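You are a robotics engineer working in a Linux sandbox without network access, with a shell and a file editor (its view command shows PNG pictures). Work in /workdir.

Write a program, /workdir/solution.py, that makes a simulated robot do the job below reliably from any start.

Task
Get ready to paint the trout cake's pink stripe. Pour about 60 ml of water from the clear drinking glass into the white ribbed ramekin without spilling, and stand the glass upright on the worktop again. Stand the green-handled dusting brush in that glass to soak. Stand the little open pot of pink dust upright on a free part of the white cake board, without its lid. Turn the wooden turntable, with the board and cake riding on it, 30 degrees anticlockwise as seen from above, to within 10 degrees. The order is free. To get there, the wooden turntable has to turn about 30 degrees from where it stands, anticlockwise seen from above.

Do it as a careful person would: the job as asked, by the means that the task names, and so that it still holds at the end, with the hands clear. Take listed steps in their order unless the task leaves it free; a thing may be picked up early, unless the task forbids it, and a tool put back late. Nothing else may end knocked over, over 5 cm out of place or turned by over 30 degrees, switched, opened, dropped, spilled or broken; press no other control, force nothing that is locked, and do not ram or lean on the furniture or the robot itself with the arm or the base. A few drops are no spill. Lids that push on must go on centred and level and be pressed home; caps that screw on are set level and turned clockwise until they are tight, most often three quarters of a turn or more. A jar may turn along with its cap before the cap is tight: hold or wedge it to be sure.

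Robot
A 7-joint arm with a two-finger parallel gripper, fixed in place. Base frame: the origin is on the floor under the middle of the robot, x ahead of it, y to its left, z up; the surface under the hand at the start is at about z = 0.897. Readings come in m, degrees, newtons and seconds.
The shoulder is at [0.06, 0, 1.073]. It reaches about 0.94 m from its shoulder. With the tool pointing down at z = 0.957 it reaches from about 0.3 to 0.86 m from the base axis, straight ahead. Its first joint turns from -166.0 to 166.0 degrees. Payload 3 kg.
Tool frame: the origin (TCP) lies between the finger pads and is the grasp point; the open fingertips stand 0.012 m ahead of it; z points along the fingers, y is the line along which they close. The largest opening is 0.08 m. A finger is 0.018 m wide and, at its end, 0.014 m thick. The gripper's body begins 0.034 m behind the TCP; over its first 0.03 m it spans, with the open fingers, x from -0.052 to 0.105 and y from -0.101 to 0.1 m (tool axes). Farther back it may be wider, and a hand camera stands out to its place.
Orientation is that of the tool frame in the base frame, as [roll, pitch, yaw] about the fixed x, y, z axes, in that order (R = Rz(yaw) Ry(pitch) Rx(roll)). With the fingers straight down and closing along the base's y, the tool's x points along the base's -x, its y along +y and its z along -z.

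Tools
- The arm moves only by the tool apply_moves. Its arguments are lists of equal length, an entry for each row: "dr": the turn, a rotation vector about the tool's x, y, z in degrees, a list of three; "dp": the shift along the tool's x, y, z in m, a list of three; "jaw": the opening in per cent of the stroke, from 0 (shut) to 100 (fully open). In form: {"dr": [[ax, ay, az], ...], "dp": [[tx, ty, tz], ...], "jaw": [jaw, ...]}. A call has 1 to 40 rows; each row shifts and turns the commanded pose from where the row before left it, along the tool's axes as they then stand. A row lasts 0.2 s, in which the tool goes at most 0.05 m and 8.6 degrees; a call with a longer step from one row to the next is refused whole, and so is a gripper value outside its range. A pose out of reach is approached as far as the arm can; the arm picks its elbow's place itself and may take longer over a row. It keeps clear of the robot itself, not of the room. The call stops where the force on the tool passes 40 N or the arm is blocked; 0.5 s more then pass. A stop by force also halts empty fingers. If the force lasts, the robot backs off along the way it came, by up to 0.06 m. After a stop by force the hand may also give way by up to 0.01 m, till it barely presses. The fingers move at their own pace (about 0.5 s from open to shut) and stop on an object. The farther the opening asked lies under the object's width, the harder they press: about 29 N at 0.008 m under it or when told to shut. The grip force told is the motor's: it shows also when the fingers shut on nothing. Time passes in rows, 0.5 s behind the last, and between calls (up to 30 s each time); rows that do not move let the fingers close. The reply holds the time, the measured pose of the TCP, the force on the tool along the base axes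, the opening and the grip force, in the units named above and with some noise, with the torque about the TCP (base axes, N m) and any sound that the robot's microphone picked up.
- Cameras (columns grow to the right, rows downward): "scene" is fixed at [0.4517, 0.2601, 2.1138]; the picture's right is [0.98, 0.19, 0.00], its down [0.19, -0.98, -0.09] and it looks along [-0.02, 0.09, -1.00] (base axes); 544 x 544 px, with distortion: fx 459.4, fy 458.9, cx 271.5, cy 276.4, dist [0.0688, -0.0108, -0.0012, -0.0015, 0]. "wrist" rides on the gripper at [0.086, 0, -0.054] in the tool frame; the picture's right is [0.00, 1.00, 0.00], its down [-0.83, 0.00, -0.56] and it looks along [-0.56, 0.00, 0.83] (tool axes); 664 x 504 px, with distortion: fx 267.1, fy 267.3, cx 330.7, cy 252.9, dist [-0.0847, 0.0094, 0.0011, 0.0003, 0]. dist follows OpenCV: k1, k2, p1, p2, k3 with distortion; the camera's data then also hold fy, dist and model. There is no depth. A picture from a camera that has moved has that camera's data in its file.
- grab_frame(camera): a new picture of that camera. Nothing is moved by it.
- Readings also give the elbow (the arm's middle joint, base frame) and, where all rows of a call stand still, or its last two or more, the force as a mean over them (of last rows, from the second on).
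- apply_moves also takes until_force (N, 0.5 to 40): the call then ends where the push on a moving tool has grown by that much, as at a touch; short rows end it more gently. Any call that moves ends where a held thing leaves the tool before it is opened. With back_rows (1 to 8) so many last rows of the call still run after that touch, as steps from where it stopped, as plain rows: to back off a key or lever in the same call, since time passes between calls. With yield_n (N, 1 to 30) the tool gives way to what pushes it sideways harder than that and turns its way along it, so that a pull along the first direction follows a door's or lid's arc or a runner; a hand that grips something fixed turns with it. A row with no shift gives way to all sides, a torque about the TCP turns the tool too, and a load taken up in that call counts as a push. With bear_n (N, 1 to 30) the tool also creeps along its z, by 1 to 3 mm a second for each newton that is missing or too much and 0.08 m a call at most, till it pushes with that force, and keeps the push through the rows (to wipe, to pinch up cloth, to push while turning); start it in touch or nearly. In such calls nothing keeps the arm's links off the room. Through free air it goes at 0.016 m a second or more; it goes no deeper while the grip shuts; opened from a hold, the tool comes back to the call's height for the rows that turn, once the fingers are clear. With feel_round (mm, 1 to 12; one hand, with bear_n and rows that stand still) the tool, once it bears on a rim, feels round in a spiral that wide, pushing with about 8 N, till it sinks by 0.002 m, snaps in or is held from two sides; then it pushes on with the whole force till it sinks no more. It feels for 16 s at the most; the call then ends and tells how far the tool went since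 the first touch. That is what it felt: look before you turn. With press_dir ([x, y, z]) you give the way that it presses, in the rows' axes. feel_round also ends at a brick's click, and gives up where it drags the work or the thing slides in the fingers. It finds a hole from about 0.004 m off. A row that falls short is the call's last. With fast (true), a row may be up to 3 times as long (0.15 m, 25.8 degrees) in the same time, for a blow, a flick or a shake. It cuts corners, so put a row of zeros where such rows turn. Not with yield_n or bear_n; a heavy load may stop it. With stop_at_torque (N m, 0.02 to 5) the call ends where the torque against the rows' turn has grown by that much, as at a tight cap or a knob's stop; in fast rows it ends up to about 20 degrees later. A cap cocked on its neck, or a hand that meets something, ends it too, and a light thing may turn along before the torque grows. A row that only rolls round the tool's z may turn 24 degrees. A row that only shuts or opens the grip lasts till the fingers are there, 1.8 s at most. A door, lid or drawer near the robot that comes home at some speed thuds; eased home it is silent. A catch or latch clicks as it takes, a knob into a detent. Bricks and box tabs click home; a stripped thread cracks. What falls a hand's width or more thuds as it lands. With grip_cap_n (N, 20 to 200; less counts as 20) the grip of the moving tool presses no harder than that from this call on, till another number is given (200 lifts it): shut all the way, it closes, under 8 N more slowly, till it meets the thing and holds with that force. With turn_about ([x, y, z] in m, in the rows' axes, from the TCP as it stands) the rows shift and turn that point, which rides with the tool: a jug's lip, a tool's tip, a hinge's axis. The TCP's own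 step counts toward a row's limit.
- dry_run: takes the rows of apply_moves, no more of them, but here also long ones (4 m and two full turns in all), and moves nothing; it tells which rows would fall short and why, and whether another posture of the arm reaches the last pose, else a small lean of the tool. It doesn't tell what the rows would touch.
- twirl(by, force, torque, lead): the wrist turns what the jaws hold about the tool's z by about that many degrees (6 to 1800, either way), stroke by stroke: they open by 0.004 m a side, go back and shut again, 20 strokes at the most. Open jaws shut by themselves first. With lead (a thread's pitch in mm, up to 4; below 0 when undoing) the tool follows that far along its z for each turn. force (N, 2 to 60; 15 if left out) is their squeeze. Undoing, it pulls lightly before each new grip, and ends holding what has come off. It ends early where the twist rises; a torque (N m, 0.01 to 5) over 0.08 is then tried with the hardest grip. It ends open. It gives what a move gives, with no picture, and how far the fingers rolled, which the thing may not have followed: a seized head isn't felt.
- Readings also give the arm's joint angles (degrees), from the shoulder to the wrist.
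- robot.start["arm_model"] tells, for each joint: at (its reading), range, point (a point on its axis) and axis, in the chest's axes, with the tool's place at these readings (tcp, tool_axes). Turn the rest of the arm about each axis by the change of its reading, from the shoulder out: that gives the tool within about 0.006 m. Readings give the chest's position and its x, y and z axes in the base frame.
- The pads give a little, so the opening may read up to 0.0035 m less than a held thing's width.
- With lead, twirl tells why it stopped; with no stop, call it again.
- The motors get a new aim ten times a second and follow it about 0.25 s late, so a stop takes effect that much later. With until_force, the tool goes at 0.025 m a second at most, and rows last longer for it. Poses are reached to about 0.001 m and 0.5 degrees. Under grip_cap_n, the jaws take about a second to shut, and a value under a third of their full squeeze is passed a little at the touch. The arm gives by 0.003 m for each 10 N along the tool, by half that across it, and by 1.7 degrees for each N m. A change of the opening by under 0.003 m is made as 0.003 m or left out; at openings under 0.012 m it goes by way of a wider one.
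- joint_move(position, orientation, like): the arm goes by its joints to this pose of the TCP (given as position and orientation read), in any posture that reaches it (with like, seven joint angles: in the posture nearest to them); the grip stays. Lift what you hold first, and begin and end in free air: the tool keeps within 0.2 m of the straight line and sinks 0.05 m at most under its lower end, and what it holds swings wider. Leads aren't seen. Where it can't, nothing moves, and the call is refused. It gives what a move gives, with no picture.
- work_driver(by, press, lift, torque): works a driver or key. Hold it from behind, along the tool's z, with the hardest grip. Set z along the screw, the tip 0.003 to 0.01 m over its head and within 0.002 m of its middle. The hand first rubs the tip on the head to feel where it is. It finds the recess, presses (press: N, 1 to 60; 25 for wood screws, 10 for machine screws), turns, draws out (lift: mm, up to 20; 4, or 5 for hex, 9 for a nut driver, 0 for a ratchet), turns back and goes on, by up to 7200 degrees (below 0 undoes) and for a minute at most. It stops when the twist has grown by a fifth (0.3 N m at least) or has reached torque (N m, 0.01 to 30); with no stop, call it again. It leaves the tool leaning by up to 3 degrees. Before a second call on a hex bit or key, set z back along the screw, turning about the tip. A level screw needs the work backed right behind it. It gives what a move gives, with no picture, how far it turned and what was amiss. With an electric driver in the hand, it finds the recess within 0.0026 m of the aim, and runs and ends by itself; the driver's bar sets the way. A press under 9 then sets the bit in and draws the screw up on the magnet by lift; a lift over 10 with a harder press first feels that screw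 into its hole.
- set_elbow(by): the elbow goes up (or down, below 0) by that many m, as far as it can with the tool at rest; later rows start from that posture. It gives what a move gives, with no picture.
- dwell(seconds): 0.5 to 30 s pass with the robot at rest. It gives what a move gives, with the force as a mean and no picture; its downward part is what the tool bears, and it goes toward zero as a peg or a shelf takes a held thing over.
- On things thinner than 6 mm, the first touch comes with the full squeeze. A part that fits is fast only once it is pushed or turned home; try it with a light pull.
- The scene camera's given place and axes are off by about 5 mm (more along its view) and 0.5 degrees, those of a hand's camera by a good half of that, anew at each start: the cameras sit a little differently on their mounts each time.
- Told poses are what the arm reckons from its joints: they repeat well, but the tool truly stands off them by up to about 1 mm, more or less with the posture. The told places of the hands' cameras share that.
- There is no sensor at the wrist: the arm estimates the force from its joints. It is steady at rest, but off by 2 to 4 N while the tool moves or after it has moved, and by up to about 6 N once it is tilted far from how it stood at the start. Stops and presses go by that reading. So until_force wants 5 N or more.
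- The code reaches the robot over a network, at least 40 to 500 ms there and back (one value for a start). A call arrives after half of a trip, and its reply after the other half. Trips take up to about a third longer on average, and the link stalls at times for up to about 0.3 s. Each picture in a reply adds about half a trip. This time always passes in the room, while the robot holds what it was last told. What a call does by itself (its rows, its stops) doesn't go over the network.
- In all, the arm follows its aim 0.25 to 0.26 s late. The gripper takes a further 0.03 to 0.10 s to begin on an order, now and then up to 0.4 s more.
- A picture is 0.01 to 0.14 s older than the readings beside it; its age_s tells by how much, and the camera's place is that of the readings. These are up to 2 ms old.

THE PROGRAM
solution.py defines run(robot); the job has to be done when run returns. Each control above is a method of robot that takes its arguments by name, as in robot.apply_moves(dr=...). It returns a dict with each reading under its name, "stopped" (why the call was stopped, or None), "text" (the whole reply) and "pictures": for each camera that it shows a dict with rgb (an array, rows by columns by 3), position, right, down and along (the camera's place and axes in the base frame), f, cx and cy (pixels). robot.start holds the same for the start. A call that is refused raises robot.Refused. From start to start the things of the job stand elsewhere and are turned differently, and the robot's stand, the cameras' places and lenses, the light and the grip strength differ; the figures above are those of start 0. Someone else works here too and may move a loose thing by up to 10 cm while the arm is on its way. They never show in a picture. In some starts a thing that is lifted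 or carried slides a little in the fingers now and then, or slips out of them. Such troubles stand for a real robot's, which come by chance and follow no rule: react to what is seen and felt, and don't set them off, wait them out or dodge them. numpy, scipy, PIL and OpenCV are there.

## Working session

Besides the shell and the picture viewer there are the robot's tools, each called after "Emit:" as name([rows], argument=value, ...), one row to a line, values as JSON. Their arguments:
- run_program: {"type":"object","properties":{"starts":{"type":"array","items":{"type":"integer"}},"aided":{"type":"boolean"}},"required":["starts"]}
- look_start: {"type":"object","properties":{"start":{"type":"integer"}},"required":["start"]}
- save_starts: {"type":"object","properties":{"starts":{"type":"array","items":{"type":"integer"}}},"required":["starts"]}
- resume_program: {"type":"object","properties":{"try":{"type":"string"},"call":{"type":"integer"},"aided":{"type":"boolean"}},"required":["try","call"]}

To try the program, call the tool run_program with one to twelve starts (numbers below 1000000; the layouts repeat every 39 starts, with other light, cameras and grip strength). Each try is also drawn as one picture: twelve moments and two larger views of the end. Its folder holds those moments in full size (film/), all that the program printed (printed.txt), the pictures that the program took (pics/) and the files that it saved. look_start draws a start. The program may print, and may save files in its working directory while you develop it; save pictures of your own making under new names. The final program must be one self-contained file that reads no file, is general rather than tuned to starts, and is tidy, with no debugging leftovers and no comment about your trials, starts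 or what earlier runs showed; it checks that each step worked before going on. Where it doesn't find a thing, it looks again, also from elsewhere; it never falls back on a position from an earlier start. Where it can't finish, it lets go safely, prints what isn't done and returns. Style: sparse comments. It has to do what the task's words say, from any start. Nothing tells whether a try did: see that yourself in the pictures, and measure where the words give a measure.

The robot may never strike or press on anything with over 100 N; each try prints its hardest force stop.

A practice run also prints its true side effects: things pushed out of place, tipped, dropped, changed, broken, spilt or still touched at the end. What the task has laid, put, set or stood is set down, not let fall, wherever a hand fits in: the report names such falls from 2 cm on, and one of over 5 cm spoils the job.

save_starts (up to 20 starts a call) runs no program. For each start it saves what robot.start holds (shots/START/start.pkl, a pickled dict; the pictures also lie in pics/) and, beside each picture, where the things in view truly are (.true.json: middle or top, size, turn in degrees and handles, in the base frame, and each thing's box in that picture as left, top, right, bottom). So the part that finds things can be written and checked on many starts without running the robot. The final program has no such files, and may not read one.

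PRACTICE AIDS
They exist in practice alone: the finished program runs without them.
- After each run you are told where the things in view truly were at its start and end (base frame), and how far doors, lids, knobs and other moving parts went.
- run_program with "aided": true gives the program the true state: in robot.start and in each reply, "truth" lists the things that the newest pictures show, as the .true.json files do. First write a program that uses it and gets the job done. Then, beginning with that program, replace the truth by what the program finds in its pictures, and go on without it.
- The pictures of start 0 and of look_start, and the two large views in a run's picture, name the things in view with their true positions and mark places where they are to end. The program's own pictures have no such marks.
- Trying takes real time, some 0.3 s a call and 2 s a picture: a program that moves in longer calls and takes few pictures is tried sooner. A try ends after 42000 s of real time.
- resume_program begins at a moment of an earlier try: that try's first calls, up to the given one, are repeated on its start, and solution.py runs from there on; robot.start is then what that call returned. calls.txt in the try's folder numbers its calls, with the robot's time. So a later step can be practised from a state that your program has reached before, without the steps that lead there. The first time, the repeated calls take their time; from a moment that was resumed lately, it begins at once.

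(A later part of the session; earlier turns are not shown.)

```bash
cd /workdir; cat > tab2.py <<'E'
import json,pickle,numpy as np
seen={}
for s in range(39):
    T={}
    for c in ('wrist','scene'):
        for t in json.load(open(f'shots/{s}/pics/000_{c}.true.json'))['things']: T[t['name']]=t
    for n,t in T.items():
        if n not in seen: seen[n]=(s,t)
    b=np.array(T['dusting brush']['centre'][:2]);o=np.array(T['wooden turntable']['pivot'][:2])
    a=np.radians(T['dusting brush']['yaw'])
    R=np.array([[np.cos(a),np.sin(a)],[-np.sin(a),np.cos(a)]])
    f=lambda p:'%5.2f,%5.2f'%tuple(R@(np.array(p[:2])-o))
    r=lambda n:'(%.2f)'%np.linalg.norm(np.array(T[n]['centre'][:2])-[0.06,0])
    print('%2d'%s,'rob',f([0.06,0]),*[n[0:5]+' '+f(T[n]['centre'])+r(n) for n in ('water glass','ramekin','pink dust pot','dusting brush','cake board')],T['cake board']['yaw']-T['dusting brush']['yaw'],T['water glass']['size'],T['ramekin']['size'][0], f(T['wooden turntable']['handles'][0]))
for n,(s,t) in seen.items(): print(s,t)
E
python3 tab2.py
python3 -c "
from PIL import Image
im=Image.new('RGB',(664*3,504*2))
for i,s in enumerate([4,22,26,35,37,38]):
    im.paste(Image.open(f'shots/{s}/pics/000_wrist.png'),(664*(i%3),504*(i//3)))
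im.save(f'pics/w0.png')
im=Image.new('RGB',(544*3,544*2))
for i,s in enumerate([20,24,27,32,37,38]):
    im.paste(Image.open(f'shots/{s}/pics/000_scene.png'),(544*(i%3),544*(i//3)))
im.save(f'pics/m2.png')
"
```

```text
 0 rob -0.50,-0.52 water -0.08,-0.42(0.43) ramek  0.15,-0.49(0.65) pink  -0.23,-0.70(0.32) dusti -0.21,-0.28(0.37) cake   0.05,-0.02(0.74) 113.0 [0.068, 0.066, 0.075] 0.09 -0.19, 0.09
 1 rob -0.56,-0.45 water -0.22,-0.41(0.34) ramek  0.10,-0.40(0.67) pink  -0.00,-0.77(0.64) dusti -0.22,-0.28(0.39) cake   0.05,-0.02(0.74) 112.0 [0.068, 0.066, 0.075] 0.09 -0.19, 0.09
 2 rob -0.61,-0.10 water -0.22,-0.41(0.49) ramek  0.13,-0.48(0.83) pink  -0.06,-0.79(0.88) dusti -0.22,-0.28(0.43) cake   0.05,-0.02(0.66) 112.0 [0.068, 0.066, 0.075] 0.09 -0.19, 0.09
 3 rob -0.67,-0.14 water -0.22,-0.41(0.52) ramek -0.06,-0.42(0.67) pink  -0.11,-0.74(0.82) dusti -0.22,-0.28(0.47) cake   0.05,-0.02(0.72) 112.0 [0.068, 0.066, 0.075] 0.09 -0.19, 0.09
 4 rob -0.62,-0.26 water -0.22,-0.41(0.43) ramek  0.12,-0.54(0.79) pink  -0.26,-0.59(0.49) dusti -0.22,-0.28(0.41) cake   0.05,-0.02(0.71) 112.0 [0.068, 0.066, 0.075] 0.09 -0.19, 0.09
 5 rob -0.64,-0.11 water -0.22,-0.41(0.51) ramek  0.05,-0.41(0.75) pink  -0.18,-0.73(0.77) dusti -0.22,-0.28(0.45) cake   0.05,-0.02(0.69) 112.0 [0.068, 0.066, 0.075] 0.09 -0.19, 0.09
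 6 rob -0.68,-0.07 water -0.12,-0.38(0.64) ramek  0.14,-0.43(0.89) pink  -0.20,-0.74(0.82) dusti -0.22,-0.28(0.51) cake   0.05,-0.02(0.72) 112.0 [0.068, 0.066, 0.075] 0.09 -0.19, 0.09
 7 rob -0.67,-0.08 water -0.11,-0.39(0.65) ramek  0.12,-0.44(0.87) pink  -0.19,-0.81(0.88) dusti -0.21,-0.28(0.50) cake   0.05,-0.02(0.72) 112.0 [0.068, 0.066, 0.075] 0.09 -0.19, 0.09
 8 rob -0.60,-0.09 water -0.07,-0.39(0.61) ramek  0.15,-0.47(0.84) pink  -0.23,-0.79(0.79) dusti -0.22,-0.28(0.43) cake   0.05,-0.02(0.65) 112.0 [0.068, 0.066, 0.075] 0.09 -0.19, 0.09
 9 rob -0.65,-0.08 water -0.22,-0.41(0.54) ramek -0.06,-0.42(0.68) pink  -0.21,-0.78(0.82) dusti -0.22,-0.28(0.47) cake   0.05,-0.02(0.70) 112.0 [0.068, 0.066, 0.075] 0.09 -0.19, 0.09
10 rob -0.63,-0.07 water -0.15,-0.40(0.58) ramek  0.11,-0.55(0.89) pink  -0.20,-0.65(0.72) dusti -0.22,-0.28(0.46) cake   0.05,-0.02(0.68) 112.0 [0.068, 0.066, 0.075] 0.09 -0.19, 0.09
11 rob -0.63,-0.17 water -0.22,-0.41(0.48) ramek -0.04,-0.41(0.64) pink  -0.10,-0.75(0.79) dusti -0.22,-0.28(0.43) cake   0.05,-0.02(0.69) 112.0 [0.068, 0.066, 0.075] 0.09 -0.19, 0.09
12 rob -0.61,-0.14 water -0.22,-0.41(0.47) ramek  0.15,-0.51(0.84) pink  -0.27,-0.82(0.76) dusti -0.22,-0.28(0.41) cake   0.05,-0.02(0.66) 112.0 [0.068, 0.066, 0.075] 0.09 -0.19, 0.09
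13 rob -0.66,-0.12 water -0.22,-0.41(0.53) ramek  0.11,-0.49(0.85) pink  -0.23,-0.65(0.68) dusti -0.22,-0.28(0.47) cake   0.05,-0.02(0.71) 112.0 [0.068, 0.066, 0.075] 0.09 -0.19, 0.09
14 rob -0.58,-0.35 water -0.22,-0.41(0.37) ramek -0.06,-0.42(0.53) pink  -0.03,-0.83(0.73) dusti -0.22,-0.28(0.37) cake   0.05,-0.02(0.71) 112.0 [0.068, 0.066, 0.075] 0.09 -0.19, 0.09
15 rob -0.66,-0.14 water -0.16,-0.40(0.56) ramek  0.10,-0.55(0.86) pink  -0.05,-0.78(0.88) dusti -0.22,-0.28(0.46) cake   0.05,-0.02(0.71) 112.0 [0.068, 0.066, 0.075] 0.09 -0.19, 0.09
16 rob -0.64,-0.12 water -0.22,-0.41(0.51) ramek  0.07,-0.41(0.77) pink  -0.16,-0.82(0.85) dusti -0.22,-0.28(0.45) cake   0.05,-0.02(0.69) 112.0 [0.068, 0.066, 0.075] 0.09 -0.19, 0.09
17 rob -0.59,-0.22 water -0.13,-0.40(0.49) ramek  0.10,-0.56(0.77) pink  -0.24,-0.61(0.52) dusti -0.22,-0.28(0.38) cake   0.05,-0.02(0.66) 112.0 [0.068, 0.066, 0.075] 0.09 -0.19, 0.09
18 rob -0.65,-0.14 water -0.22,-0.41(0.50) ramek  0.12,-0.48(0.84) pink  -0.18,-0.72(0.75) dusti -0.22,-0.28(0.45) cake   0.05,-0.02(0.70) 112.0 [0.068, 0.066, 0.075] 0.09 -0.19, 0.09
19 rob -0.64,-0.13 water -0.22,-0.41(0.50) ramek  0.12,-0.44(0.82) pink  -0.22,-0.78(0.78) dusti -0.21,-0.28(0.45) cake   0.05,-0.02(0.69) 112.0 [0.068, 0.066, 0.075] 0.09 -0.19, 0.09
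20 rob -0.60,-0.03 water -0.22,-0.41(0.53) ramek -0.03,-0.40(0.68) pink  -0.24,-0.57(0.65) dusti -0.22,-0.28(0.45) cake   0.05,-0.02(0.64) 112.0 [0.068, 0.066, 0.075] 0.09 -0.19, 0.09
21 rob -0.61,-0.15 water -0.22,-0.41(0.47) ramek -0.02,-0.41(0.65) pink  -0.05,-0.77(0.84) dusti -0.22,-0.28(0.41) cake   0.05,-0.02(0.67) 112.0 [0.068, 0.066, 0.075] 0.09 -0.19, 0.09
22 rob -0.57,-0.22 water -0.22,-0.41(0.40) ramek  0.11,-0.43(0.72) pink  -0.10,-0.86(0.80) dusti -0.22,-0.28(0.36) cake   0.05,-0.02(0.65) 113.0 [0.068, 0.066, 0.075] 0.09 -0.19, 0.09
23 rob -0.60,-0.07 water -0.22,-0.41(0.51) ramek  0.07,-0.41(0.75) pink  -0.27,-0.60(0.63) dusti -0.22,-0.28(0.43) cake   0.05,-0.02(0.64) 112.0 [0.068, 0.066, 0.075] 0.09 -0.19, 0.09
24 rob -0.61,-0.04 water -0.22,-0.41(0.53) ramek  0.09,-0.52(0.84) pink  -0.26,-0.60(0.65) dusti -0.22,-0.28(0.46) cake   0.05,-0.02(0.65) 112.0 [0.068, 0.066, 0.075] 0.09 -0.19, 0.09
25 rob -0.55,-0.13 water -0.22,-0.41(0.44) ramek -0.10,-0.39(0.52) pink  -0.21,-0.87(0.82) dusti -0.22,-0.28(0.37) cake   0.05,-0.02(0.61) 112.0 [0.068, 0.066, 0.075] 0.09 -0.19, 0.09
26 rob -0.56,-0.36 water -0.12,-0.38(0.44) ramek  0.13,-0.54(0.70) pink  -0.03,-0.83(0.71) dusti -0.22,-0.28(0.35) cake   0.05,-0.02(0.69) 112.0 [0.068, 0.066, 0.075] 0.09 -0.19, 0.09
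27 rob -0.63,-0.00 water -0.00,-0.40(0.74) ramek  0.12,-0.52(0.91) pink  -0.22,-0.63(0.75) dusti -0.22,-0.28(0.50) cake   0.05,-0.02(0.68) 112.0 [0.068, 0.066, 0.075] 0.09 -0.19, 0.09
28 rob -0.65,-0.07 water -0.22,-0.41(0.55) ramek -0.06,-0.42(0.69) pink  -0.22,-0.82(0.87) dusti -0.21,-0.28(0.49) cake   0.05,-0.02(0.70) 113.0 [0.068, 0.066, 0.075] 0.09 -0.19, 0.09
29 rob -0.61,-0.14 water -0.10,-0.41(0.58) ramek  0.14,-0.41(0.80) pink  -0.18,-0.87(0.85) dusti -0.22,-0.28(0.42) cake   0.05,-0.02(0.67) 112.0 [0.068, 0.066, 0.075] 0.09 -0.19, 0.09
30 rob -0.70,-0.12 water -0.22,-0.41(0.56) ramek -0.06,-0.42(0.71) pink  -0.08,-0.57(0.77) dusti -0.22,-0.28(0.51) cake   0.05,-0.02(0.76) 112.0 [0.068, 0.066, 0.075] 0.09 -0.19, 0.09
31 rob -0.64,-0.05 water -0.15,-0.40(0.59) ramek  0.10,-0.44(0.83) pink  -0.16,-0.65(0.76) dusti -0.22,-0.28(0.47) cake   0.05,-0.02(0.68) 112.0 [0.068, 0.066, 0.075] 0.09 -0.19, 0.09
32 rob -0.69,-0.14 water -0.05,-0.40(0.68) ramek  0.13,-0.43(0.87) pink  -0.09,-0.77(0.87) dusti -0.22,-0.28(0.49) cake   0.05,-0.02(0.74) 112.0 [0.068, 0.066, 0.075] 0.09 -0.19, 0.09
33 rob -0.60,-0.17 water -0.22,-0.41(0.45) ramek  0.08,-0.41(0.72) pink  -0.04,-0.81(0.85) dusti -0.22,-0.28(0.40) cake   0.05,-0.02(0.66) 112.0 [0.068, 0.066, 0.075] 0.09 -0.19, 0.09
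34 rob -0.56,-0.23 water -0.22,-0.41(0.39) ramek  0.03,-0.39(0.62) pink  -0.06,-0.82(0.77) dusti -0.22,-0.28(0.35) cake   0.05,-0.02(0.65) 113.0 [0.068, 0.066, 0.075] 0.09 -0.19, 0.09
35 rob -0.61,-0.24 water -0.22,-0.41(0.43) ramek  0.06,-0.41(0.69) pink   0.00,-0.80(0.83) dusti -0.22,-0.28(0.40) cake   0.05,-0.02(0.70) 113.0 [0.068, 0.066, 0.075] 0.09 -0.19, 0.09
36 rob -0.60,-0.25 water -0.15,-0.39(0.47) ramek -0.00,-0.42(0.62) pink  -0.08,-0.85(0.80) dusti -0.22,-0.28(0.39) cake   0.05,-0.02(0.69) 112.0 [0.068, 0.066, 0.075] 0.09 -0.19, 0.09
37 rob -0.48,-0.57 water  0.01,-0.41(0.52) ramek  0.13,-0.57(0.62) pink  -0.21,-0.87(0.41) dusti -0.22,-0.28(0.39) cake   0.05,-0.02(0.76) 112.0 [0.068, 0.066, 0.075] 0.09 -0.19, 0.09
38 rob -0.46,-0.58 water -0.22,-0.41(0.29) ramek -0.03,-0.40(0.47) pink  -0.12,-0.79(0.40) dusti -0.22,-0.28(0.39) cake   0.05,-0.02(0.75) 112.0 [0.068, 0.066, 0.075] 0.09 -0.19, 0.09
0 {'name': 'water glass', 'centre': [0.47, 0.127, 0.934], 'size': [0.068, 0.066, 0.075], 'yaw': -100.0, 'tilt': 0, 'foot_top_z': [0.896, 0.972], 'box': [260, 363, 288, 393]}
0 {'name': 'ramekin', 'centre': [0.708, 0.073, 0.919], 'size': [0.09, 0.088, 0.046], 'yaw': 86.0, 'tilt': 0, 'foot_top_z': [0.896, 0.942], 'box': [344, 398, 383, 438]}
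0 {'name': 'dusting brush', 'centre': [0.328, 0.26, 0.903], 'size': [0.021, 0.02, 0.205], 'yaw': 3.0, 'tilt': 92, 'foot_top_z': [0.889, 0.917], 'box': [225, 274, 241, 352]}
0 {'name': 'pink dust pot', 'centre': [0.335, -0.161, 0.911], 'size': [0.029, 0.029, 0.028], 'yaw': 155.0, 'tilt': 0, 'foot_top_z': [0.897, 0.925], 'box': [190, 472, 204, 489]}
0 {'name': 'cake board', 'centre': [0.576, 0.53, 0.938], 'size': [0.508, 0.378, 0.012], 'yaw': 116.0, 'tilt': 0, 'foot_top_z': [0.932, 0.944], 'box': [251, 117, 447, 344]}
0 {'name': 'wooden turntable', 'centre': [0.528, 0.55, 0.923], 'handles': [[0.336, 0.628, 0.923]], 'moves': 'turns', 'axis': [0.0, 0.0, 1.0], 'pivot': [0.528, 0.55, 0.914], 'now': -0.0, 'shut_open': [0.0, 360.0], 'box': [249, 182, 284, 285]}
0 {'name': 'green pot lid', 'centre': [0.481, 0.41, 0.947], 'size': [0.034, 0.034, 0.005], 'yaw': 111.0, 'tilt': 180, 'foot_top_z': [0.944, 0.95], 'box': [295, 260, 307, 273]}
0 {'name': 'green dust pot', 'centre': [0.531, 0.378, 0.959], 'size': [0.029, 0.029, 0.028], 'yaw': 32.0, 'tilt': 0, 'foot_top_z': [0.944, 0.973], 'box': [312, 276, 325, 288]}
0 {'name': 'blue dust pot', 'centre': [0.569, 0.292, 0.959], 'size': [0.029, 0.029, 0.028], 'yaw': 58.0, 'tilt': 0, 'foot_top_z': [0.944, 0.973], 'box': [321, 313, 333, 326]}
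0 {'name': 'blue pot lid', 'centre': [0.595, 0.34, 0.947], 'size': [0.034, 0.034, 0.005], 'yaw': 111.0, 'tilt': 180, 'foot_top_z': [0.944, 0.95], 'box': [333, 296, 347, 309]}
2 {'name': 'trout cake', 'centre': [0.685, 0.177, 0.995], 'size': [0.497, 0.314, 0.08], 'yaw': 121.0, 'tilt': 0, 'foot_top_z': [0.955, 1.035], 'box': [118, 147, 339, 255]}
4 {'name': 'flat brush', 'centre': [0.592, 0.122, 0.901], 'size': [0.011, 0.007, 0.19], 'yaw': -46.0, 'tilt': 90, 'foot_top_z': [0.896, 0.907], 'box': [172, 164, 235, 193]}
4 {'name': 'pink pot lid', 'centre': [0.61, 0.076, 0.901], 'size': [0.034, 0.034, 0.005], 'yaw': 128.0, 'tilt': 180, 'foot_top_z': [0.898, 0.904], 'box': [198, 156, 209, 167]}
4 {'name': 'work sheet', 'centre': [0.7, 0.019, 0.898], 'corners': [[0.458, 0.069, 0.898], [0.728, -0.226, 0.898], [0.942, -0.031, 0.899], [0.672, 0.264, 0.899]], 'top_z': 0.899, 'own_corners': [[0.942, -0.031, 0.899], [0.672, 0.264, 0.899], [0.458, 0.069, 0.898], [0.728, -0.226, 0.898]], 'lies_open': 1.0, 'box': [107, 65, 255, 215]}
4 {'name': 'mixing dish', 'centre': [0.734, 0.065, 0.905], 'size': [0.1, 0.098, 0.014], 'yaw': 128.0, 'tilt': 0, 'foot_top_z': [0.898, 0.912], 'box': [144, 127, 181, 160]}
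```

View /workdir/pics/w0.png

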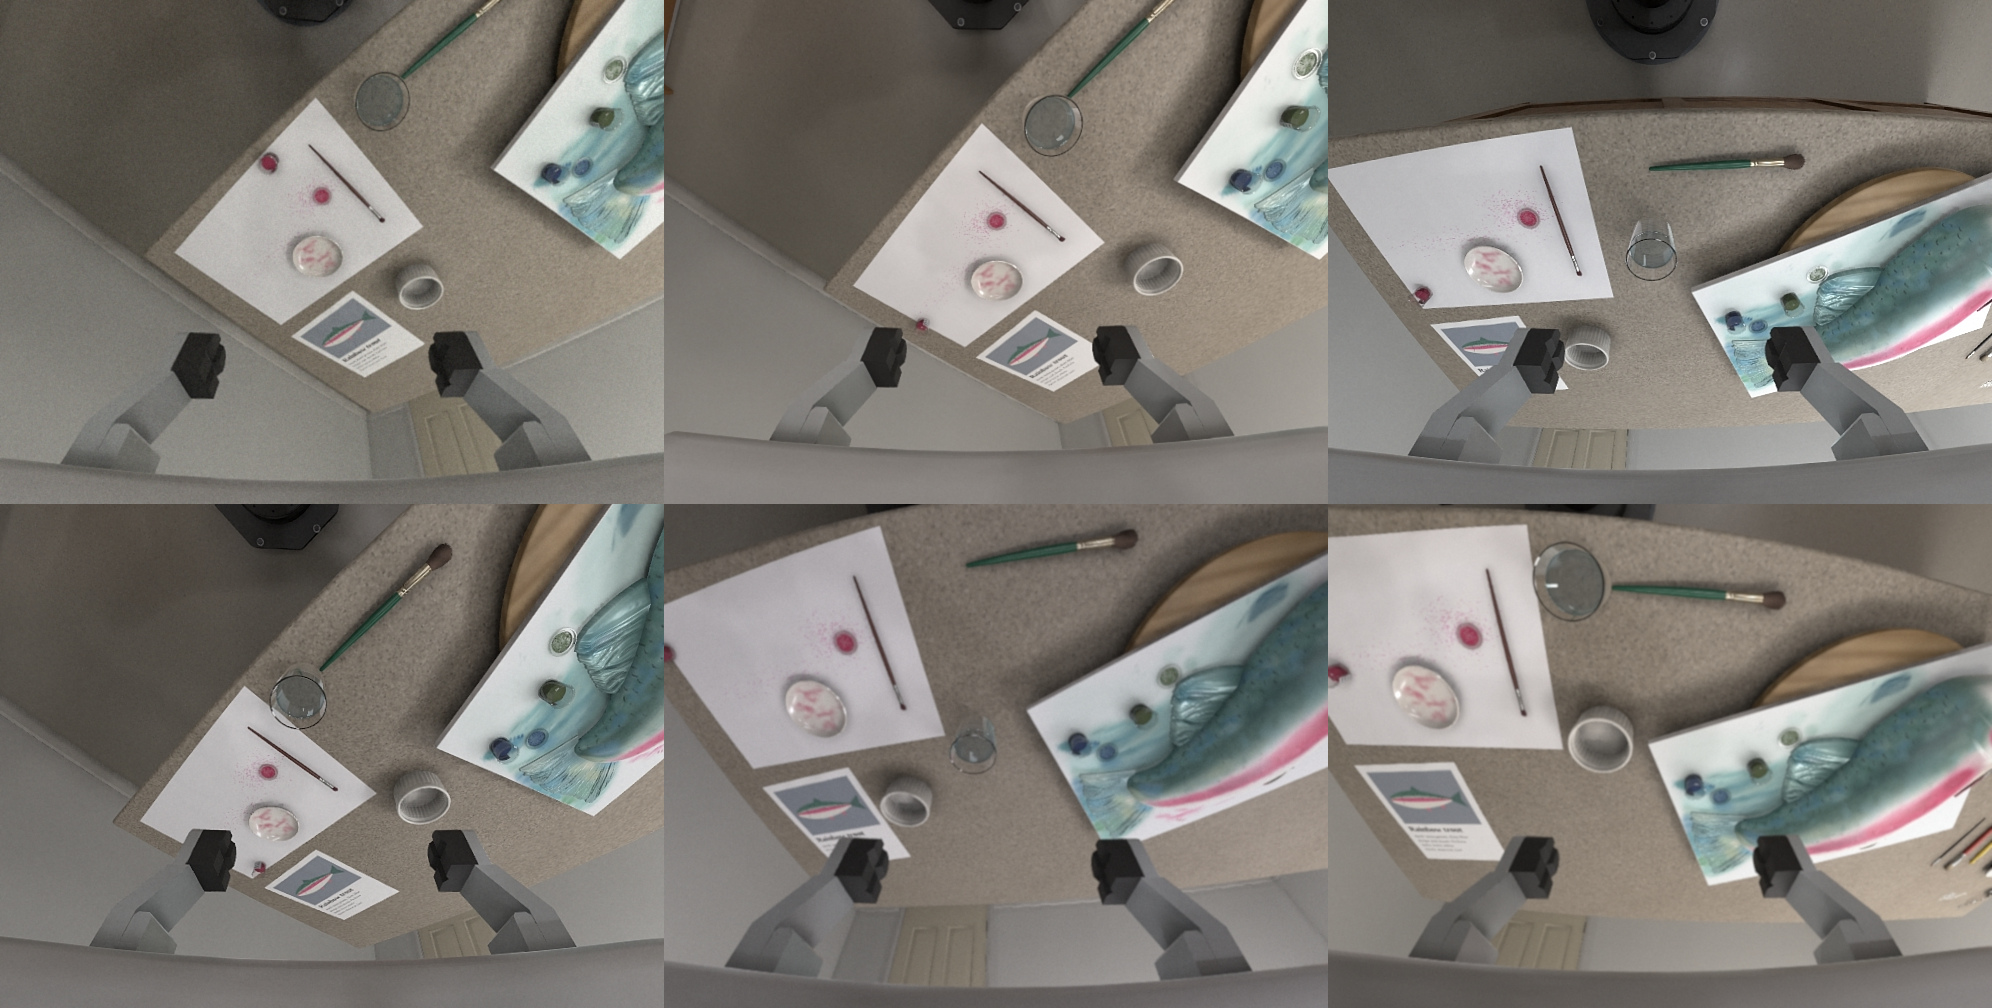

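View /workdir/pics/m2.png

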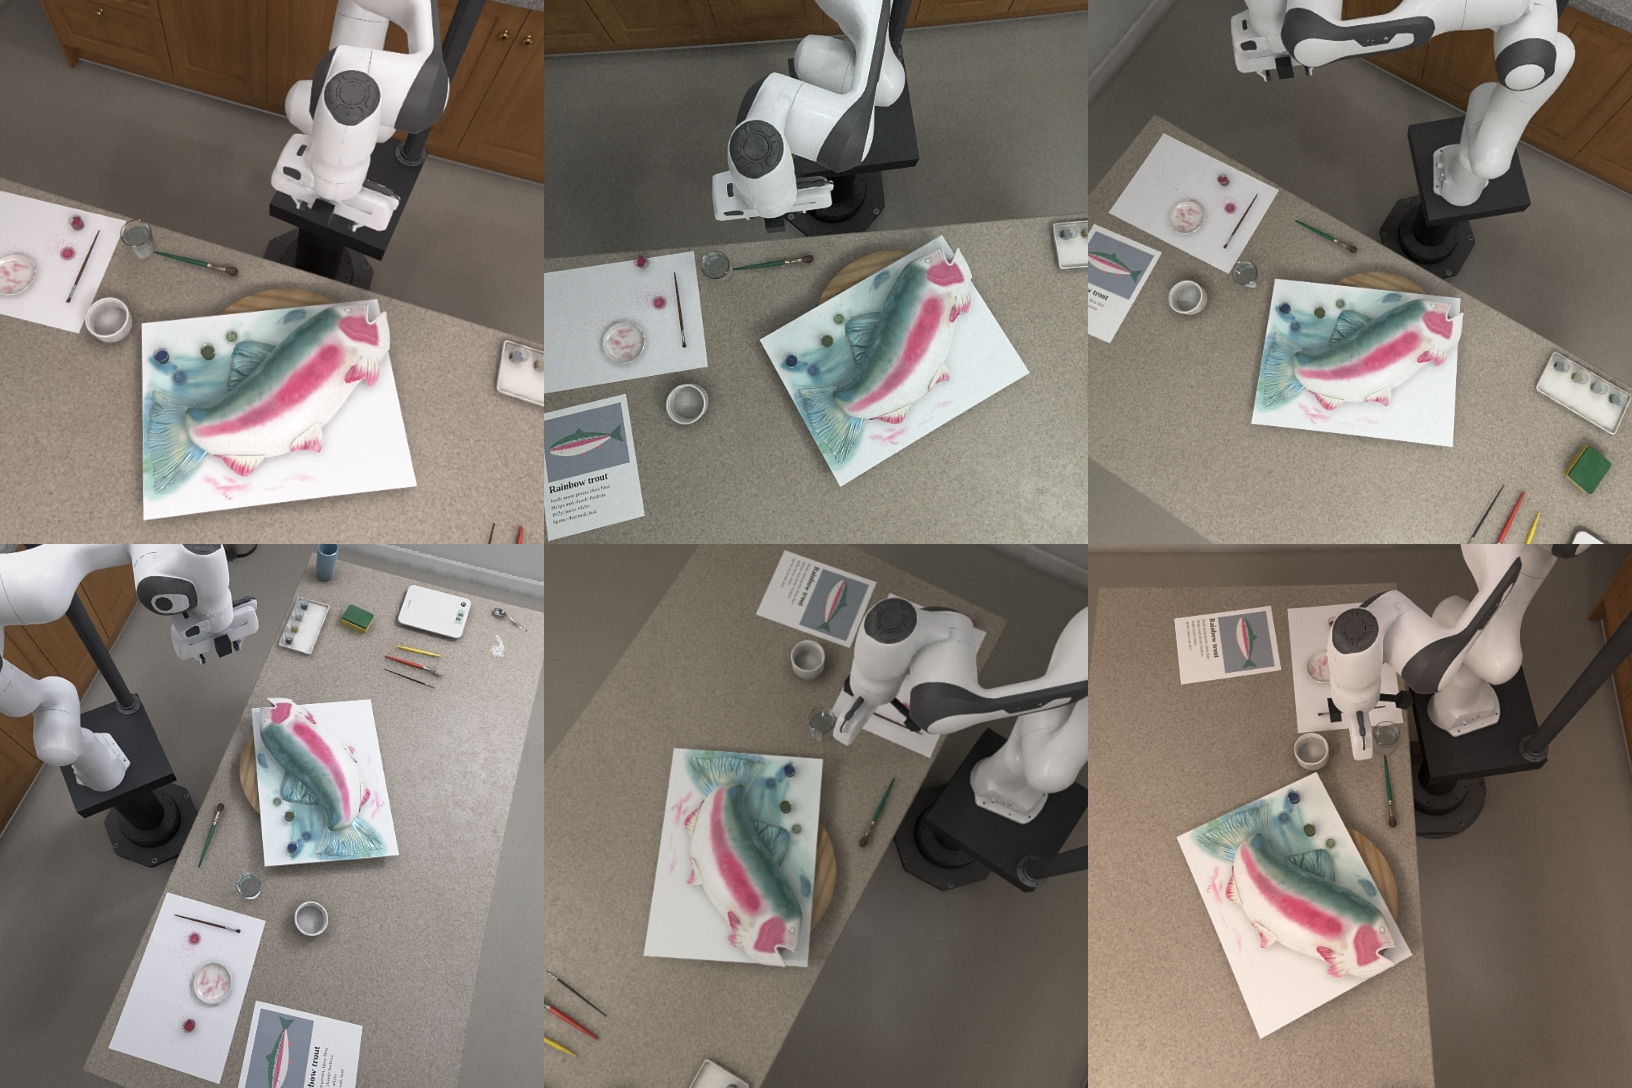

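```bash
mkdir -p /workdir/dev && cd /workdir && cat > dev/x_base.py <<'E'
import numpy as np, cv2, pickle, time
from scipy.spatial.transform import Rotation as Rot
Z=np.array([0,0,1.])
def unit(v): v=np.asarray(v,float); return v/np.linalg.norm(v)
def rot(axis,deg): return Rot.from_rotvec(unit(axis)*np.radians(deg)).as_matrix()
def heading(a): return np.array([np.cos(np.radians(a)),np.sin(np.radians(a)),0])
def tool(cam_az,lift=0):
    """tool x (camera side) toward azimuth cam_az, raised by lift degrees"""
    h=heading(cam_az); c,s=np.cos(np.radians(lift)),np.sin(np.radians(lift))
    x=c*h+s*Z; z=s*h-c*Z
    return np.column_stack([x,np.cross(z,x),z])
class A:
    def __init__(s,robot):
        s.r=robot; s.take(robot.start); s.jaw=100*min(1,robot.start['grip_width']/0.08); s.log=[]
        s.cp,s.cR=s.p.copy(),s.R.copy()
    def take(s,o):
        s.o=o; s.p=np.array(o['position']); s.R=Rot.from_euler('xyz',o['orientation'],degrees=True).as_matrix(); s.q=np.array(o['joint angles']); return o
    def path(s,poses,v=0.04,w=8,jaw=None,**k):
        p,R=s.cp,s.cR; dr=[];dp=[]
        if jaw is not None: s.jaw=jaw
        for p1,R1 in poses:
            p1=np.array(p1,float)
            rv=Rot.from_matrix(R.T@R1).as_rotvec(); n=int(max(1,np.ceil(np.linalg.norm(p1-p)/v),np.ceil(np.degrees(np.linalg.norm(rv))/w)))
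            for i in range(n):
                Ri=R@Rot.from_rotvec(rv*i/n).as_matrix()
                dp.append((Ri.T@(p1-p)/n).tolist()); dr.append(np.degrees(rv/n).tolist())
            p,R=p1,R1
        for i in range(0,len(dr),40):
            o=s.take(s.r.apply_moves(dr=dr[i:i+40],dp=dp[i:i+40],jaw=[s.jaw]*len(dr[i:i+40]),**k))
            if o['stopped']:
                print('STOP',o['stopped']); s.cp,s.cR=s.p.copy(),s.R.copy(); return o
        s.cp,s.cR=p,R
        print('err mm',np.round((s.p-p)*1000,1),'deg %.2f'%np.degrees(Rot.from_matrix(R.T@s.R).magnitude()),s.q,o['wrist_force'],o['grip_width'])
        return o
    def go(s,p,R=None,**k): return s.path([(p,s.cR if R is None else R)],**k)
    def grip(s,jaw,n=1,**k):
        s.jaw=jaw; return s.take(s.r.apply_moves(dr=[[0,0,0]]*n,dp=[[0,0,0]]*n,jaw=[jaw]*n,**k))
    def jm(s,p,R,like=None):
        k={} if like is None else {'like':[float(x) for x in like]}
        o=s.take(s.r.joint_move(position=[float(x) for x in p],orientation=Rot.from_matrix(R).as_euler('xyz',degrees=True).tolist(),**k))
        s.cp,s.cR=np.array(p,float),R
        print('jm err mm',np.round((s.p-p)*1000,1),s.q,o['time'],o['stopped'])
        return o
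    def pic(s,cam='wrist',name=None):
        o=s.r.grab_frame(camera=cam); P=dict(o['pictures'][cam]); P['tcp']=s.p.copy(); P['R']=s.R.copy(); P['truth']=o.get('truth'); P['name']=name;P['cam']=cam
        s.log.append(P); return o
    def save(s): pickle.dump(s.log,open('log.pkl','wb'))
def truth(o):
    t=o['truth']
    if isinstance(t,dict): t=t.get('things',t)
    return {x['name']:x for x in t}
E
cat > dev/e1.py <<'E'
def run(robot):
    a=A(robot)
    print(robot.start['truth'])
    T=truth(robot.start)
    g=np.array(T['water glass']['centre']); zt=T['water glass']['foot_top_z'][0]
    o=a.go(a.p+[0,0,-0.02]); print(o.keys(), list(o.get('pictures',{}))); print(o['text'])
    az=np.degrees(np.arctan2(g[1],g[0]-0.06))
    R=tool(az,0)
    o=a.jm([g[0],g[1],zt+0.25],R,[az,0,0,120,0,90,-180]); print(o['text'])
    o=a.pic(); print(o.keys()); print(o['text'])
    a.pic('scene')
    a.go([g[0],g[1],zt+0.13]); a.pic()
    G=np.array([g[0],g[1],zt+0.045])
    R=tool(az,55)
    a.go(G-R[:,2]*0.12,R); a.pic(); a.pic('scene')
    a.go(G-R[:,2]*0.07,R); a.pic()
    a.go([g[0],g[1],zt+0.25],tool(az,0))
    R=tool(az+180,0)
    a.jm([g[0],g[1],zt+0.25],R,[az,0,0,120,0,90,0]); a.pic()
    h=heading(az)
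    a.go(G-h*0.06+Z*0.07,R); a.pic()
    a.go(G-h*0.06+Z*0.04,tool(az+180,-20)); a.pic()
    a.go(G-h*0.06+Z*0.01,tool(az+180,-25)); a.pic()
    print(robot.dry_run(dr=[[0,0,0]],dp=[[-0.6,0,0]],jaw=[100]))
    a.go([g[0]-0.06,g[1],zt+0.25],R)
    a.save()
E
cat dev/x_base.py dev/e1.py > solution.py
```

```text
(no output)
```

Emit:
run_program(starts=[8], aided=true)

```text
start 8: the program ran to its end; ended at 29 s after 22 calls; force stops 0; side effects: none; picture: runs/003_start8/film.png
truly, at the start (base frame, m): water glass middle [0.616, 0.249, 0.938], turned -157.0 degrees; ramekin middle [0.809, 0.382, 0.923], turned -38.0 degrees; dusting brush middle [0.439, 0.2, 0.907], turned 54.0 degrees; pink dust pot middle [0.841, -0.111, 0.915], turned -51.0 degrees; cake board middle [0.388, 0.563, 0.942], turned 166.0 degrees; wooden turntable middle [0.342, 0.539, 0.927], turned to -0.0 degrees (shut 0.0, open 360.0); trout cake middle [0.382, 0.553, 0.988], turned 166.0 degrees; green pot lid middle [0.42, 0.414, 0.951], turned 162.0 degrees; green dust pot middle [0.476, 0.432, 0.962], turned 82.0 degrees
truly, at the end (base frame, m): water glass middle [0.616, 0.249, 0.938], turned -157.0 degrees; ramekin middle [0.809, 0.382, 0.923], turned -38.0 degrees; dusting brush middle [0.439, 0.2, 0.907], turned 54.0 degrees; pink dust pot middle [0.841, -0.111, 0.915], turned -51.0 degrees; cake board middle [0.388, 0.563, 0.942], turned 166.0 degrees; wooden turntable middle [0.342, 0.539, 0.927], turned to -0.0 degrees (shut 0.0, open 360.0); blue dust pot middle [0.567, 0.407, 0.962], turned 108.0 degrees; green dust pot middle [0.476, 0.432, 0.962], turned 82.0 degrees; blue pot lid middle [0.546, 0.458, 0.951], turned 161.0 degrees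; green pot lid middle [0.42, 0.414, 0.951], turned 162.0 degrees; flat brush middle [0.68, 0.121, 0.904], turned -34.0 degrees; pink pot lid middle [0.707, 0.077, 0.903], turned 141.0 degrees; mixing dish middle [0.83, 0.093, 0.907], turned 141.0 degrees; work sheet middle [0.807, 0.041, 0.9], its own corners [[1.054, 0.046, 0.901], [0.726, 0.275, 0.901], [0.56, 0.037, 0.9], [0.888, -0.192, 0.9]], 100% lying open; trout cake middle [0.382, 0.553, 0.988], turned 166.0 degrees
truly, parts that move: wooden turntable turns from 0 (shut) to 360 (open) degrees: -0 at the start, -0 to -0 on the way, -0 at the end
truth': [{'name': 'water glass', 'centre': [0.616, 0.249, 0.938], 'size': [0.068, 0.066, 0.075], 'yaw': -157.0, 'tilt': 0, 'foot_top_z': [0.9, 0.975]}, {'name': 'ramekin', 'centre': [0.809, 0.382, 0.923], 'size': [0.09, 0.088, 0.046], 'yaw': -38.0, 'tilt': 0, 'foot_top_z': [0.9, 0.946]}, {'name': 'dusting brush', 'centre': [0.439, 0.2, 0.907], 'size': [0.021, 0.02, 0.205], 'yaw': 54.0, 'tilt': 92, 'foot_top_z': [0.893, 0.92]}, {'name': 'pink dust pot', 'centre': [0.841, -0.111, 0.915], 'size': [0.029, 0.029, 0.028], 'yaw': -51.0, 'tilt': 0, 'foot_top_z': [0.9, 0.929]}, {'name': 'cake board', 'centre': [0.388, 0.563, 0.942], 'size': [0.508, 0.378, 0.012], 'yaw': 166.0, 'tilt': 0, 'foot_top_z': [0.936, 0.948]}, {'name': 'wooden turntable', 'centre': [0.342, 0.539, 0.927], 'handles': [[0.159, 0.44, 0.927]], 'moves': 'turns', 'axis': [0.0, 0.0, 1.0], 'pivot': [0.342, 0.539, 0.918], 'now': -0.0, 'shut_open': [0.0, 360.0]}, {'name': 'flat brush', 'centre': [0.68, 0.121, 0.904], 'size': [0.011, 0.007, 0.19], 'yaw': -34.0, 'tilt': 90, 'foot_top_z': [0.898, 0.909]}, {'name': 'blue dust pot', 'centre': [0.567, 0.407, 0.962], 'size': [0.029, 0.029, 0.028], 'yaw': 108.0, 'tilt':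 0, 'foot_top_z': [0.948, 0.977]}, {'name': 'pink pot lid', 'centre': [0.707, 0.077, 0.903], 'size': [0.034, 0.034, 0.005], 'yaw': 141.0, 'tilt': 180, 'foot_top_z': [0.9, 0.906]}, {'name': 'green dust pot', 'centre': [0.476, 0.432, 0.962], 'size': [0.029, 0.029, 0.028], 'yaw': 82.0, 'tilt': 0, 'foot_top_z': [0.948, 0.977]}, {'name': 'blue pot lid', 'centre': [0.546, 0.458, 0.951], 'size': [0.034, 0.034, 0.005], 'yaw': 161.0, 'tilt': 180, 'foot_top_z': [0.948, 0.953]}, {'name': 'green pot lid', 'centre': [0.42, 0.414, 0.951], 'size': [0.034, 0.034, 0.005], 'yaw': 162.0, 'tilt': 180, 'foot_top_z': [0.948, 0.953]}, {'name': 'mixing dish', 'centre': [0.83, 0.093, 0.907], 'size': [0.1, 0.098, 0.014], 'yaw': 141.0, 'tilt': 0, 'foot_top_z': [0.9, 0.915]}, {'name': 'work sheet', 'centre': [0.807, 0.041, 0.9], 'corners': [[0.56, 0.037, 0.9], [0.888, -0.192, 0.9], [1.054, 0.046, 0.901], [0.726, 0.275, 0.901]], 'top_z': 0.901, 'own_corners': [[1.054, 0.046, 0.901], [0.726, 0.275, 0.901], [0.56, 0.037, 0.9], [0.888, -0.192, 0.9]], 'lies_open': 1.0}, {'name': 'trout cake', 'centre': [0.382, 0.553, 0.988], 'size': [0.497, 0.314, 0.08], 'yaw': 166.0, 'tilt': 0, 'foot_top_z': [0.948, 1.028]}], 'pictures': {}}
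err mm [ 0.2  0.1 -1. ] deg 0.14 [ 22.1  -1.2   4.5 108.4   0.   72.7   2.6] [-0.1, -0.3, 0.8] 0.0801
```

```bash
cd /workdir; ls -R runs | head -60; cut -c1-600 runs/003_start8/printed.txt; cat runs/003_start8/calls.txt | cut -c1-200
```

```text
runs:
003_start8

runs/003_start8:
calls.txt
film
film.png
log.pkl
pics
printed.txt
solution.py

runs/003_start8/film:
00_0s.png
01_8s.png
02_8s.png
03_8s.png
04_8s.png
05_13s.png
06_13s.png
07_22s.png
08_22s.png
09_27s.png
10_27s.png
11_29s.png

runs/003_start8/pics:
000_scene.json
000_scene.png
000_wrist.json
000_wrist.png
004_wrist.json
004_wrist.png
005_scene.json
005_scene.png
007_wrist.json
007_wrist.png
009_wrist.json
009_wrist.png
010_scene.json
010_scene.png
012_wrist.json
012_wrist.png
016_wrist.json
016_wrist.png
018_wrist.json
018_wrist.png
020_wrist.json
020_wrist.png
022_wrist.json
022_wrist.png
[{'name': 'water glass', 'centre': [0.616, 0.249, 0.938], 'size': [0.068, 0.066, 0.075], 'yaw': -157.0, 'tilt': 0, 'foot_top_z': [0.9, 0.975]}, {'name': 'ramekin', 'centre': [0.809, 0.382, 0.923], 'size': [0.09, 0.088, 0.046], 'yaw': -38.0, 'tilt': 0, 'foot_top_z': [0.9, 0.946]}, {'name': 'dusting brush', 'centre': [0.439, 0.2, 0.907], 'size': [0.021, 0.02, 0.205], 'yaw': 54.0, 'tilt': 92, 'foot_top_z': [0.893, 0.92]}, {'name': 'pink dust pot', 'centre': [0.841, -0.111, 0.915], 'size': [0.029, 0.029, 0.028], 'yaw': -51.0, 'tilt': 0, 'foot_top_z': [0.9, 0.929]}, {'name': 'cake board', 'centre':
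err mm [-0.2 -0.1  0.5] deg 0.00 [ 73.8 -14.5   1.3 111.    0.3  83.6  75. ] [-0.6, 0.4, 0.8] 0.0801
dict_keys(['stopped', 'text', 'time', 'position', 'orientation', 'wrist_force', 'torque', 'grip_width', 'gripper_force', 'joint angles', 'elbow', "joints allow a turn about the tool's z of", 'chest position', 'chest axes', 'truth', 'pictures']) []
time: 0.8
position: [0.1823, 0.4636, 1.2309]
orientation: [-179.9, 0.0, 180.0]
wrist_force: [-0.6, 0.4, 0.8]
torque: [0.15, -0.12, 0.11]
grip_width: 0.0801
gripper_force: 0.1
joint angles: [73.8, -14.5, 1.3, 111.0, 0.3, 83.6, 75.0]
elbow: [0.0589, 0.0012, 1.4]
joints allow a turn about the tool's z of: [40.0, -290.0]
chest position: [0.0, -0.0001, 1.0729]
chest axes: [[1.0, 0.0, 0.0], [0.0, 1.0, 0.0001], [0.0, -0.0001, 1.0]]
jm err mm [0.6 0.2 0.2] [  11.1    9.    14.1   95.7   -2.3   75.6 -178.5] 7.7 None
time: 7.7
position: [0.6166, 0.2492, 1.1502]
orientation: [180.0, 0.0, 24.1]
wrist_force: [-0.6, 0.5, 0.9]
torque: [0.06, 0.11, 0.09]
grip_width: 0.0801
gripper_force: 0.0
joint angles: [11.1, 9.0, 14.1, 95.7, -2.3, 75.6, -178.5]
elbow: [0.1821, 0.0442, 1.3729]
chest position: [0.0, 0.0, 1.0729]
chest axes: [[1.0, 0.0, 0.0], [0.0, 1.0, 0.0], [0.0, 0.0, 1.0]]
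dict_keys(['stopped', 'text', 'taken', 'truth', 'pictures'])
taken
err mm [-0.3 -0.2  0.7] deg 0.14 [  10.9   12.8   14.1  108.3   -3.7   59.2 -177.5] [-0.4, -0.2, 1.4] 0.0801
err mm [ 0.5 -0.4  2.2] deg 0.56 [  29.4   -1.6   -5.   160.     1.2  -32.9 -180.9] [0.6, -1.5, 0.5] 0.0801
err mm [-36.6 -16.8  30.7] deg 0.56 [  29.4   -1.6   -5.   159.9    1.1  -32.8 -180.9] [0.3, -1.3, 0.5] 0.0801
err mm [-34.8 -15.7  30.2] deg 0.81 [ 1.730e+01  1.900e+00  6.900e+00  9.990e+01 -1.000e-01  7.900e+01
 -1.798e+02] [0.3, -1.1, 0.6] 0.0801
jm err mm [ 0.1 -0.4  0.5] [22.1  8.5  2.2 95.9 -0.5 75.4  0.4] 21.6 None
err mm [-0.5 -0.2  0.5] deg 0.23 [ 21.6   3.6   2.6 122.8  -0.3  53.5   0.3] [0.2, 1.0, -0.2] 0.0801
err mm [-0.7 -0.1  0.1] deg 0.22 [ 2.140e+01  2.000e-01  2.700e+00  1.396e+02  2.000e-01  2.000e+01
 -1.000e-01] [0.5, 0.4, 0.5] 0.0801
err mm [-0.7 -0.2  0.2] deg 0.27 [ 21.6   3.8   2.3 143.4  -1.6   7.7   1.2] [0.2, -2.0, 0.9] 0.0801
{'stopped': None, 'text': 'would fall short: row 1 (row 1: the arm is stretched; short by 0.253 m and 0.0 degrees; no clear posture reaches the last pose from here)', 'would fall short': 'row 1 (row 1: the arm is stretched; short by 0.253 m and 0.0 degrees; no clear posture reaches the last pose from here)', 'truth': [{'name': 'water glass', 'centre': [0.616, 0.249, 0.938], 'size': [0.068, 0.066, 0.075], 'yaw': -157.0, 'tilt': 0, 'foot_top_z': [0.9, 0.975]}, {'name': 'ramekin', 'centre': [0.809, 0.382, 0.923], 'size': [0.09, 0.088, 0.046], 'yaw': -38.0, 'tilt': 0, 'foot_top_z': [0.9, 0.946]}, 
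err mm [ 0.2  0.1 -1. ] deg 0.14 [ 22.1  -1.2   4.5 108.4   0.   72.7   2.6] [-0.1, -0.3, 0.8] 0.0801
1 0.8 s apply_moves
2 7.7 s joint_move
3 7.9 s grab_frame
4 8.2 s grab_frame
5 9.7 s apply_moves
6 9.8 s grab_frame
7 12.3 s apply_moves
8 12.5 s grab_frame
9 12.8 s grab_frame
10 13.8 s apply_moves
11 14.1 s grab_frame
12 16.4 s apply_moves
13 21.6 s joint_move
14 21.8 s grab_frame
15 23.4 s apply_moves
16 23.6 s grab_frame
17 25.0 s apply_moves
18 25.2 s grab_frame
19 26.2 s apply_moves
20 26.5 s grab_frame
21 26.8 s dry_run
22 29.2 s apply_moves
```

View /workdir/runs/003_start8/film.png

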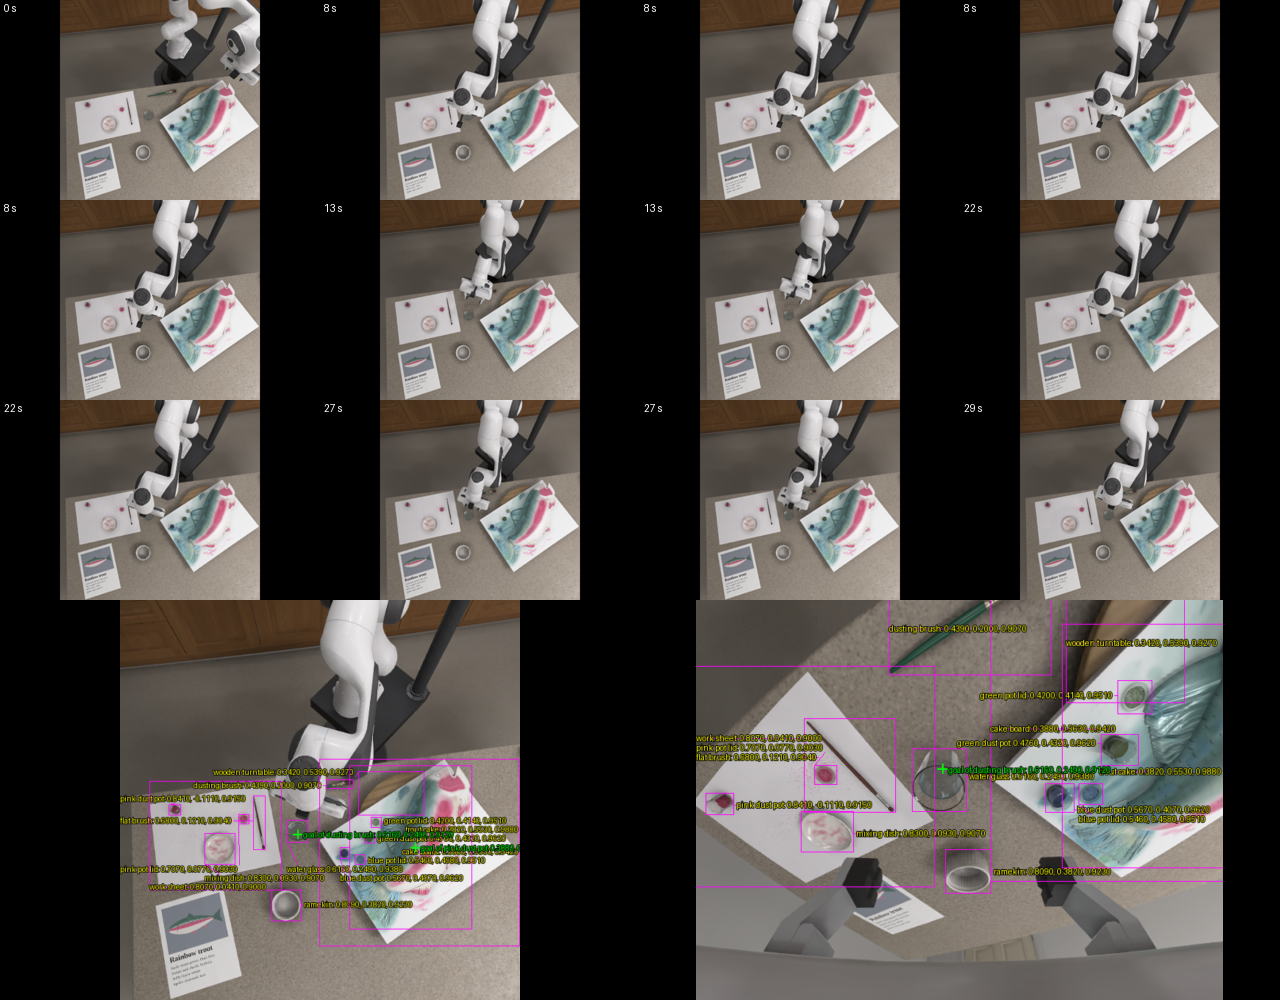

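```bash
cd /workdir; cat > dev/mont.py <<'E'
import sys
from PIL import Image
out,cols=sys.argv[1],int(sys.argv[2]); fs=sys.argv[3:]
ims=[Image.open(f) for f in fs]
w=max(i.width for i in ims);h=max(i.height for i in ims)
m=Image.new('RGB',(w*cols,h*((len(ims)+cols-1)//cols)))
for i,im in enumerate(ims): m.paste(im,(w*(i%cols),h*(i//cols)))
m.save(out)
E
cd runs/003_start8/pics; python3 ../../../dev/mont.py /workdir/pics/a.png 3 004_wrist.png 007_wrist.png 009_wrist.png 018_wrist.png 020_wrist.png 022_wrist.png
```

```text
(no output)
```

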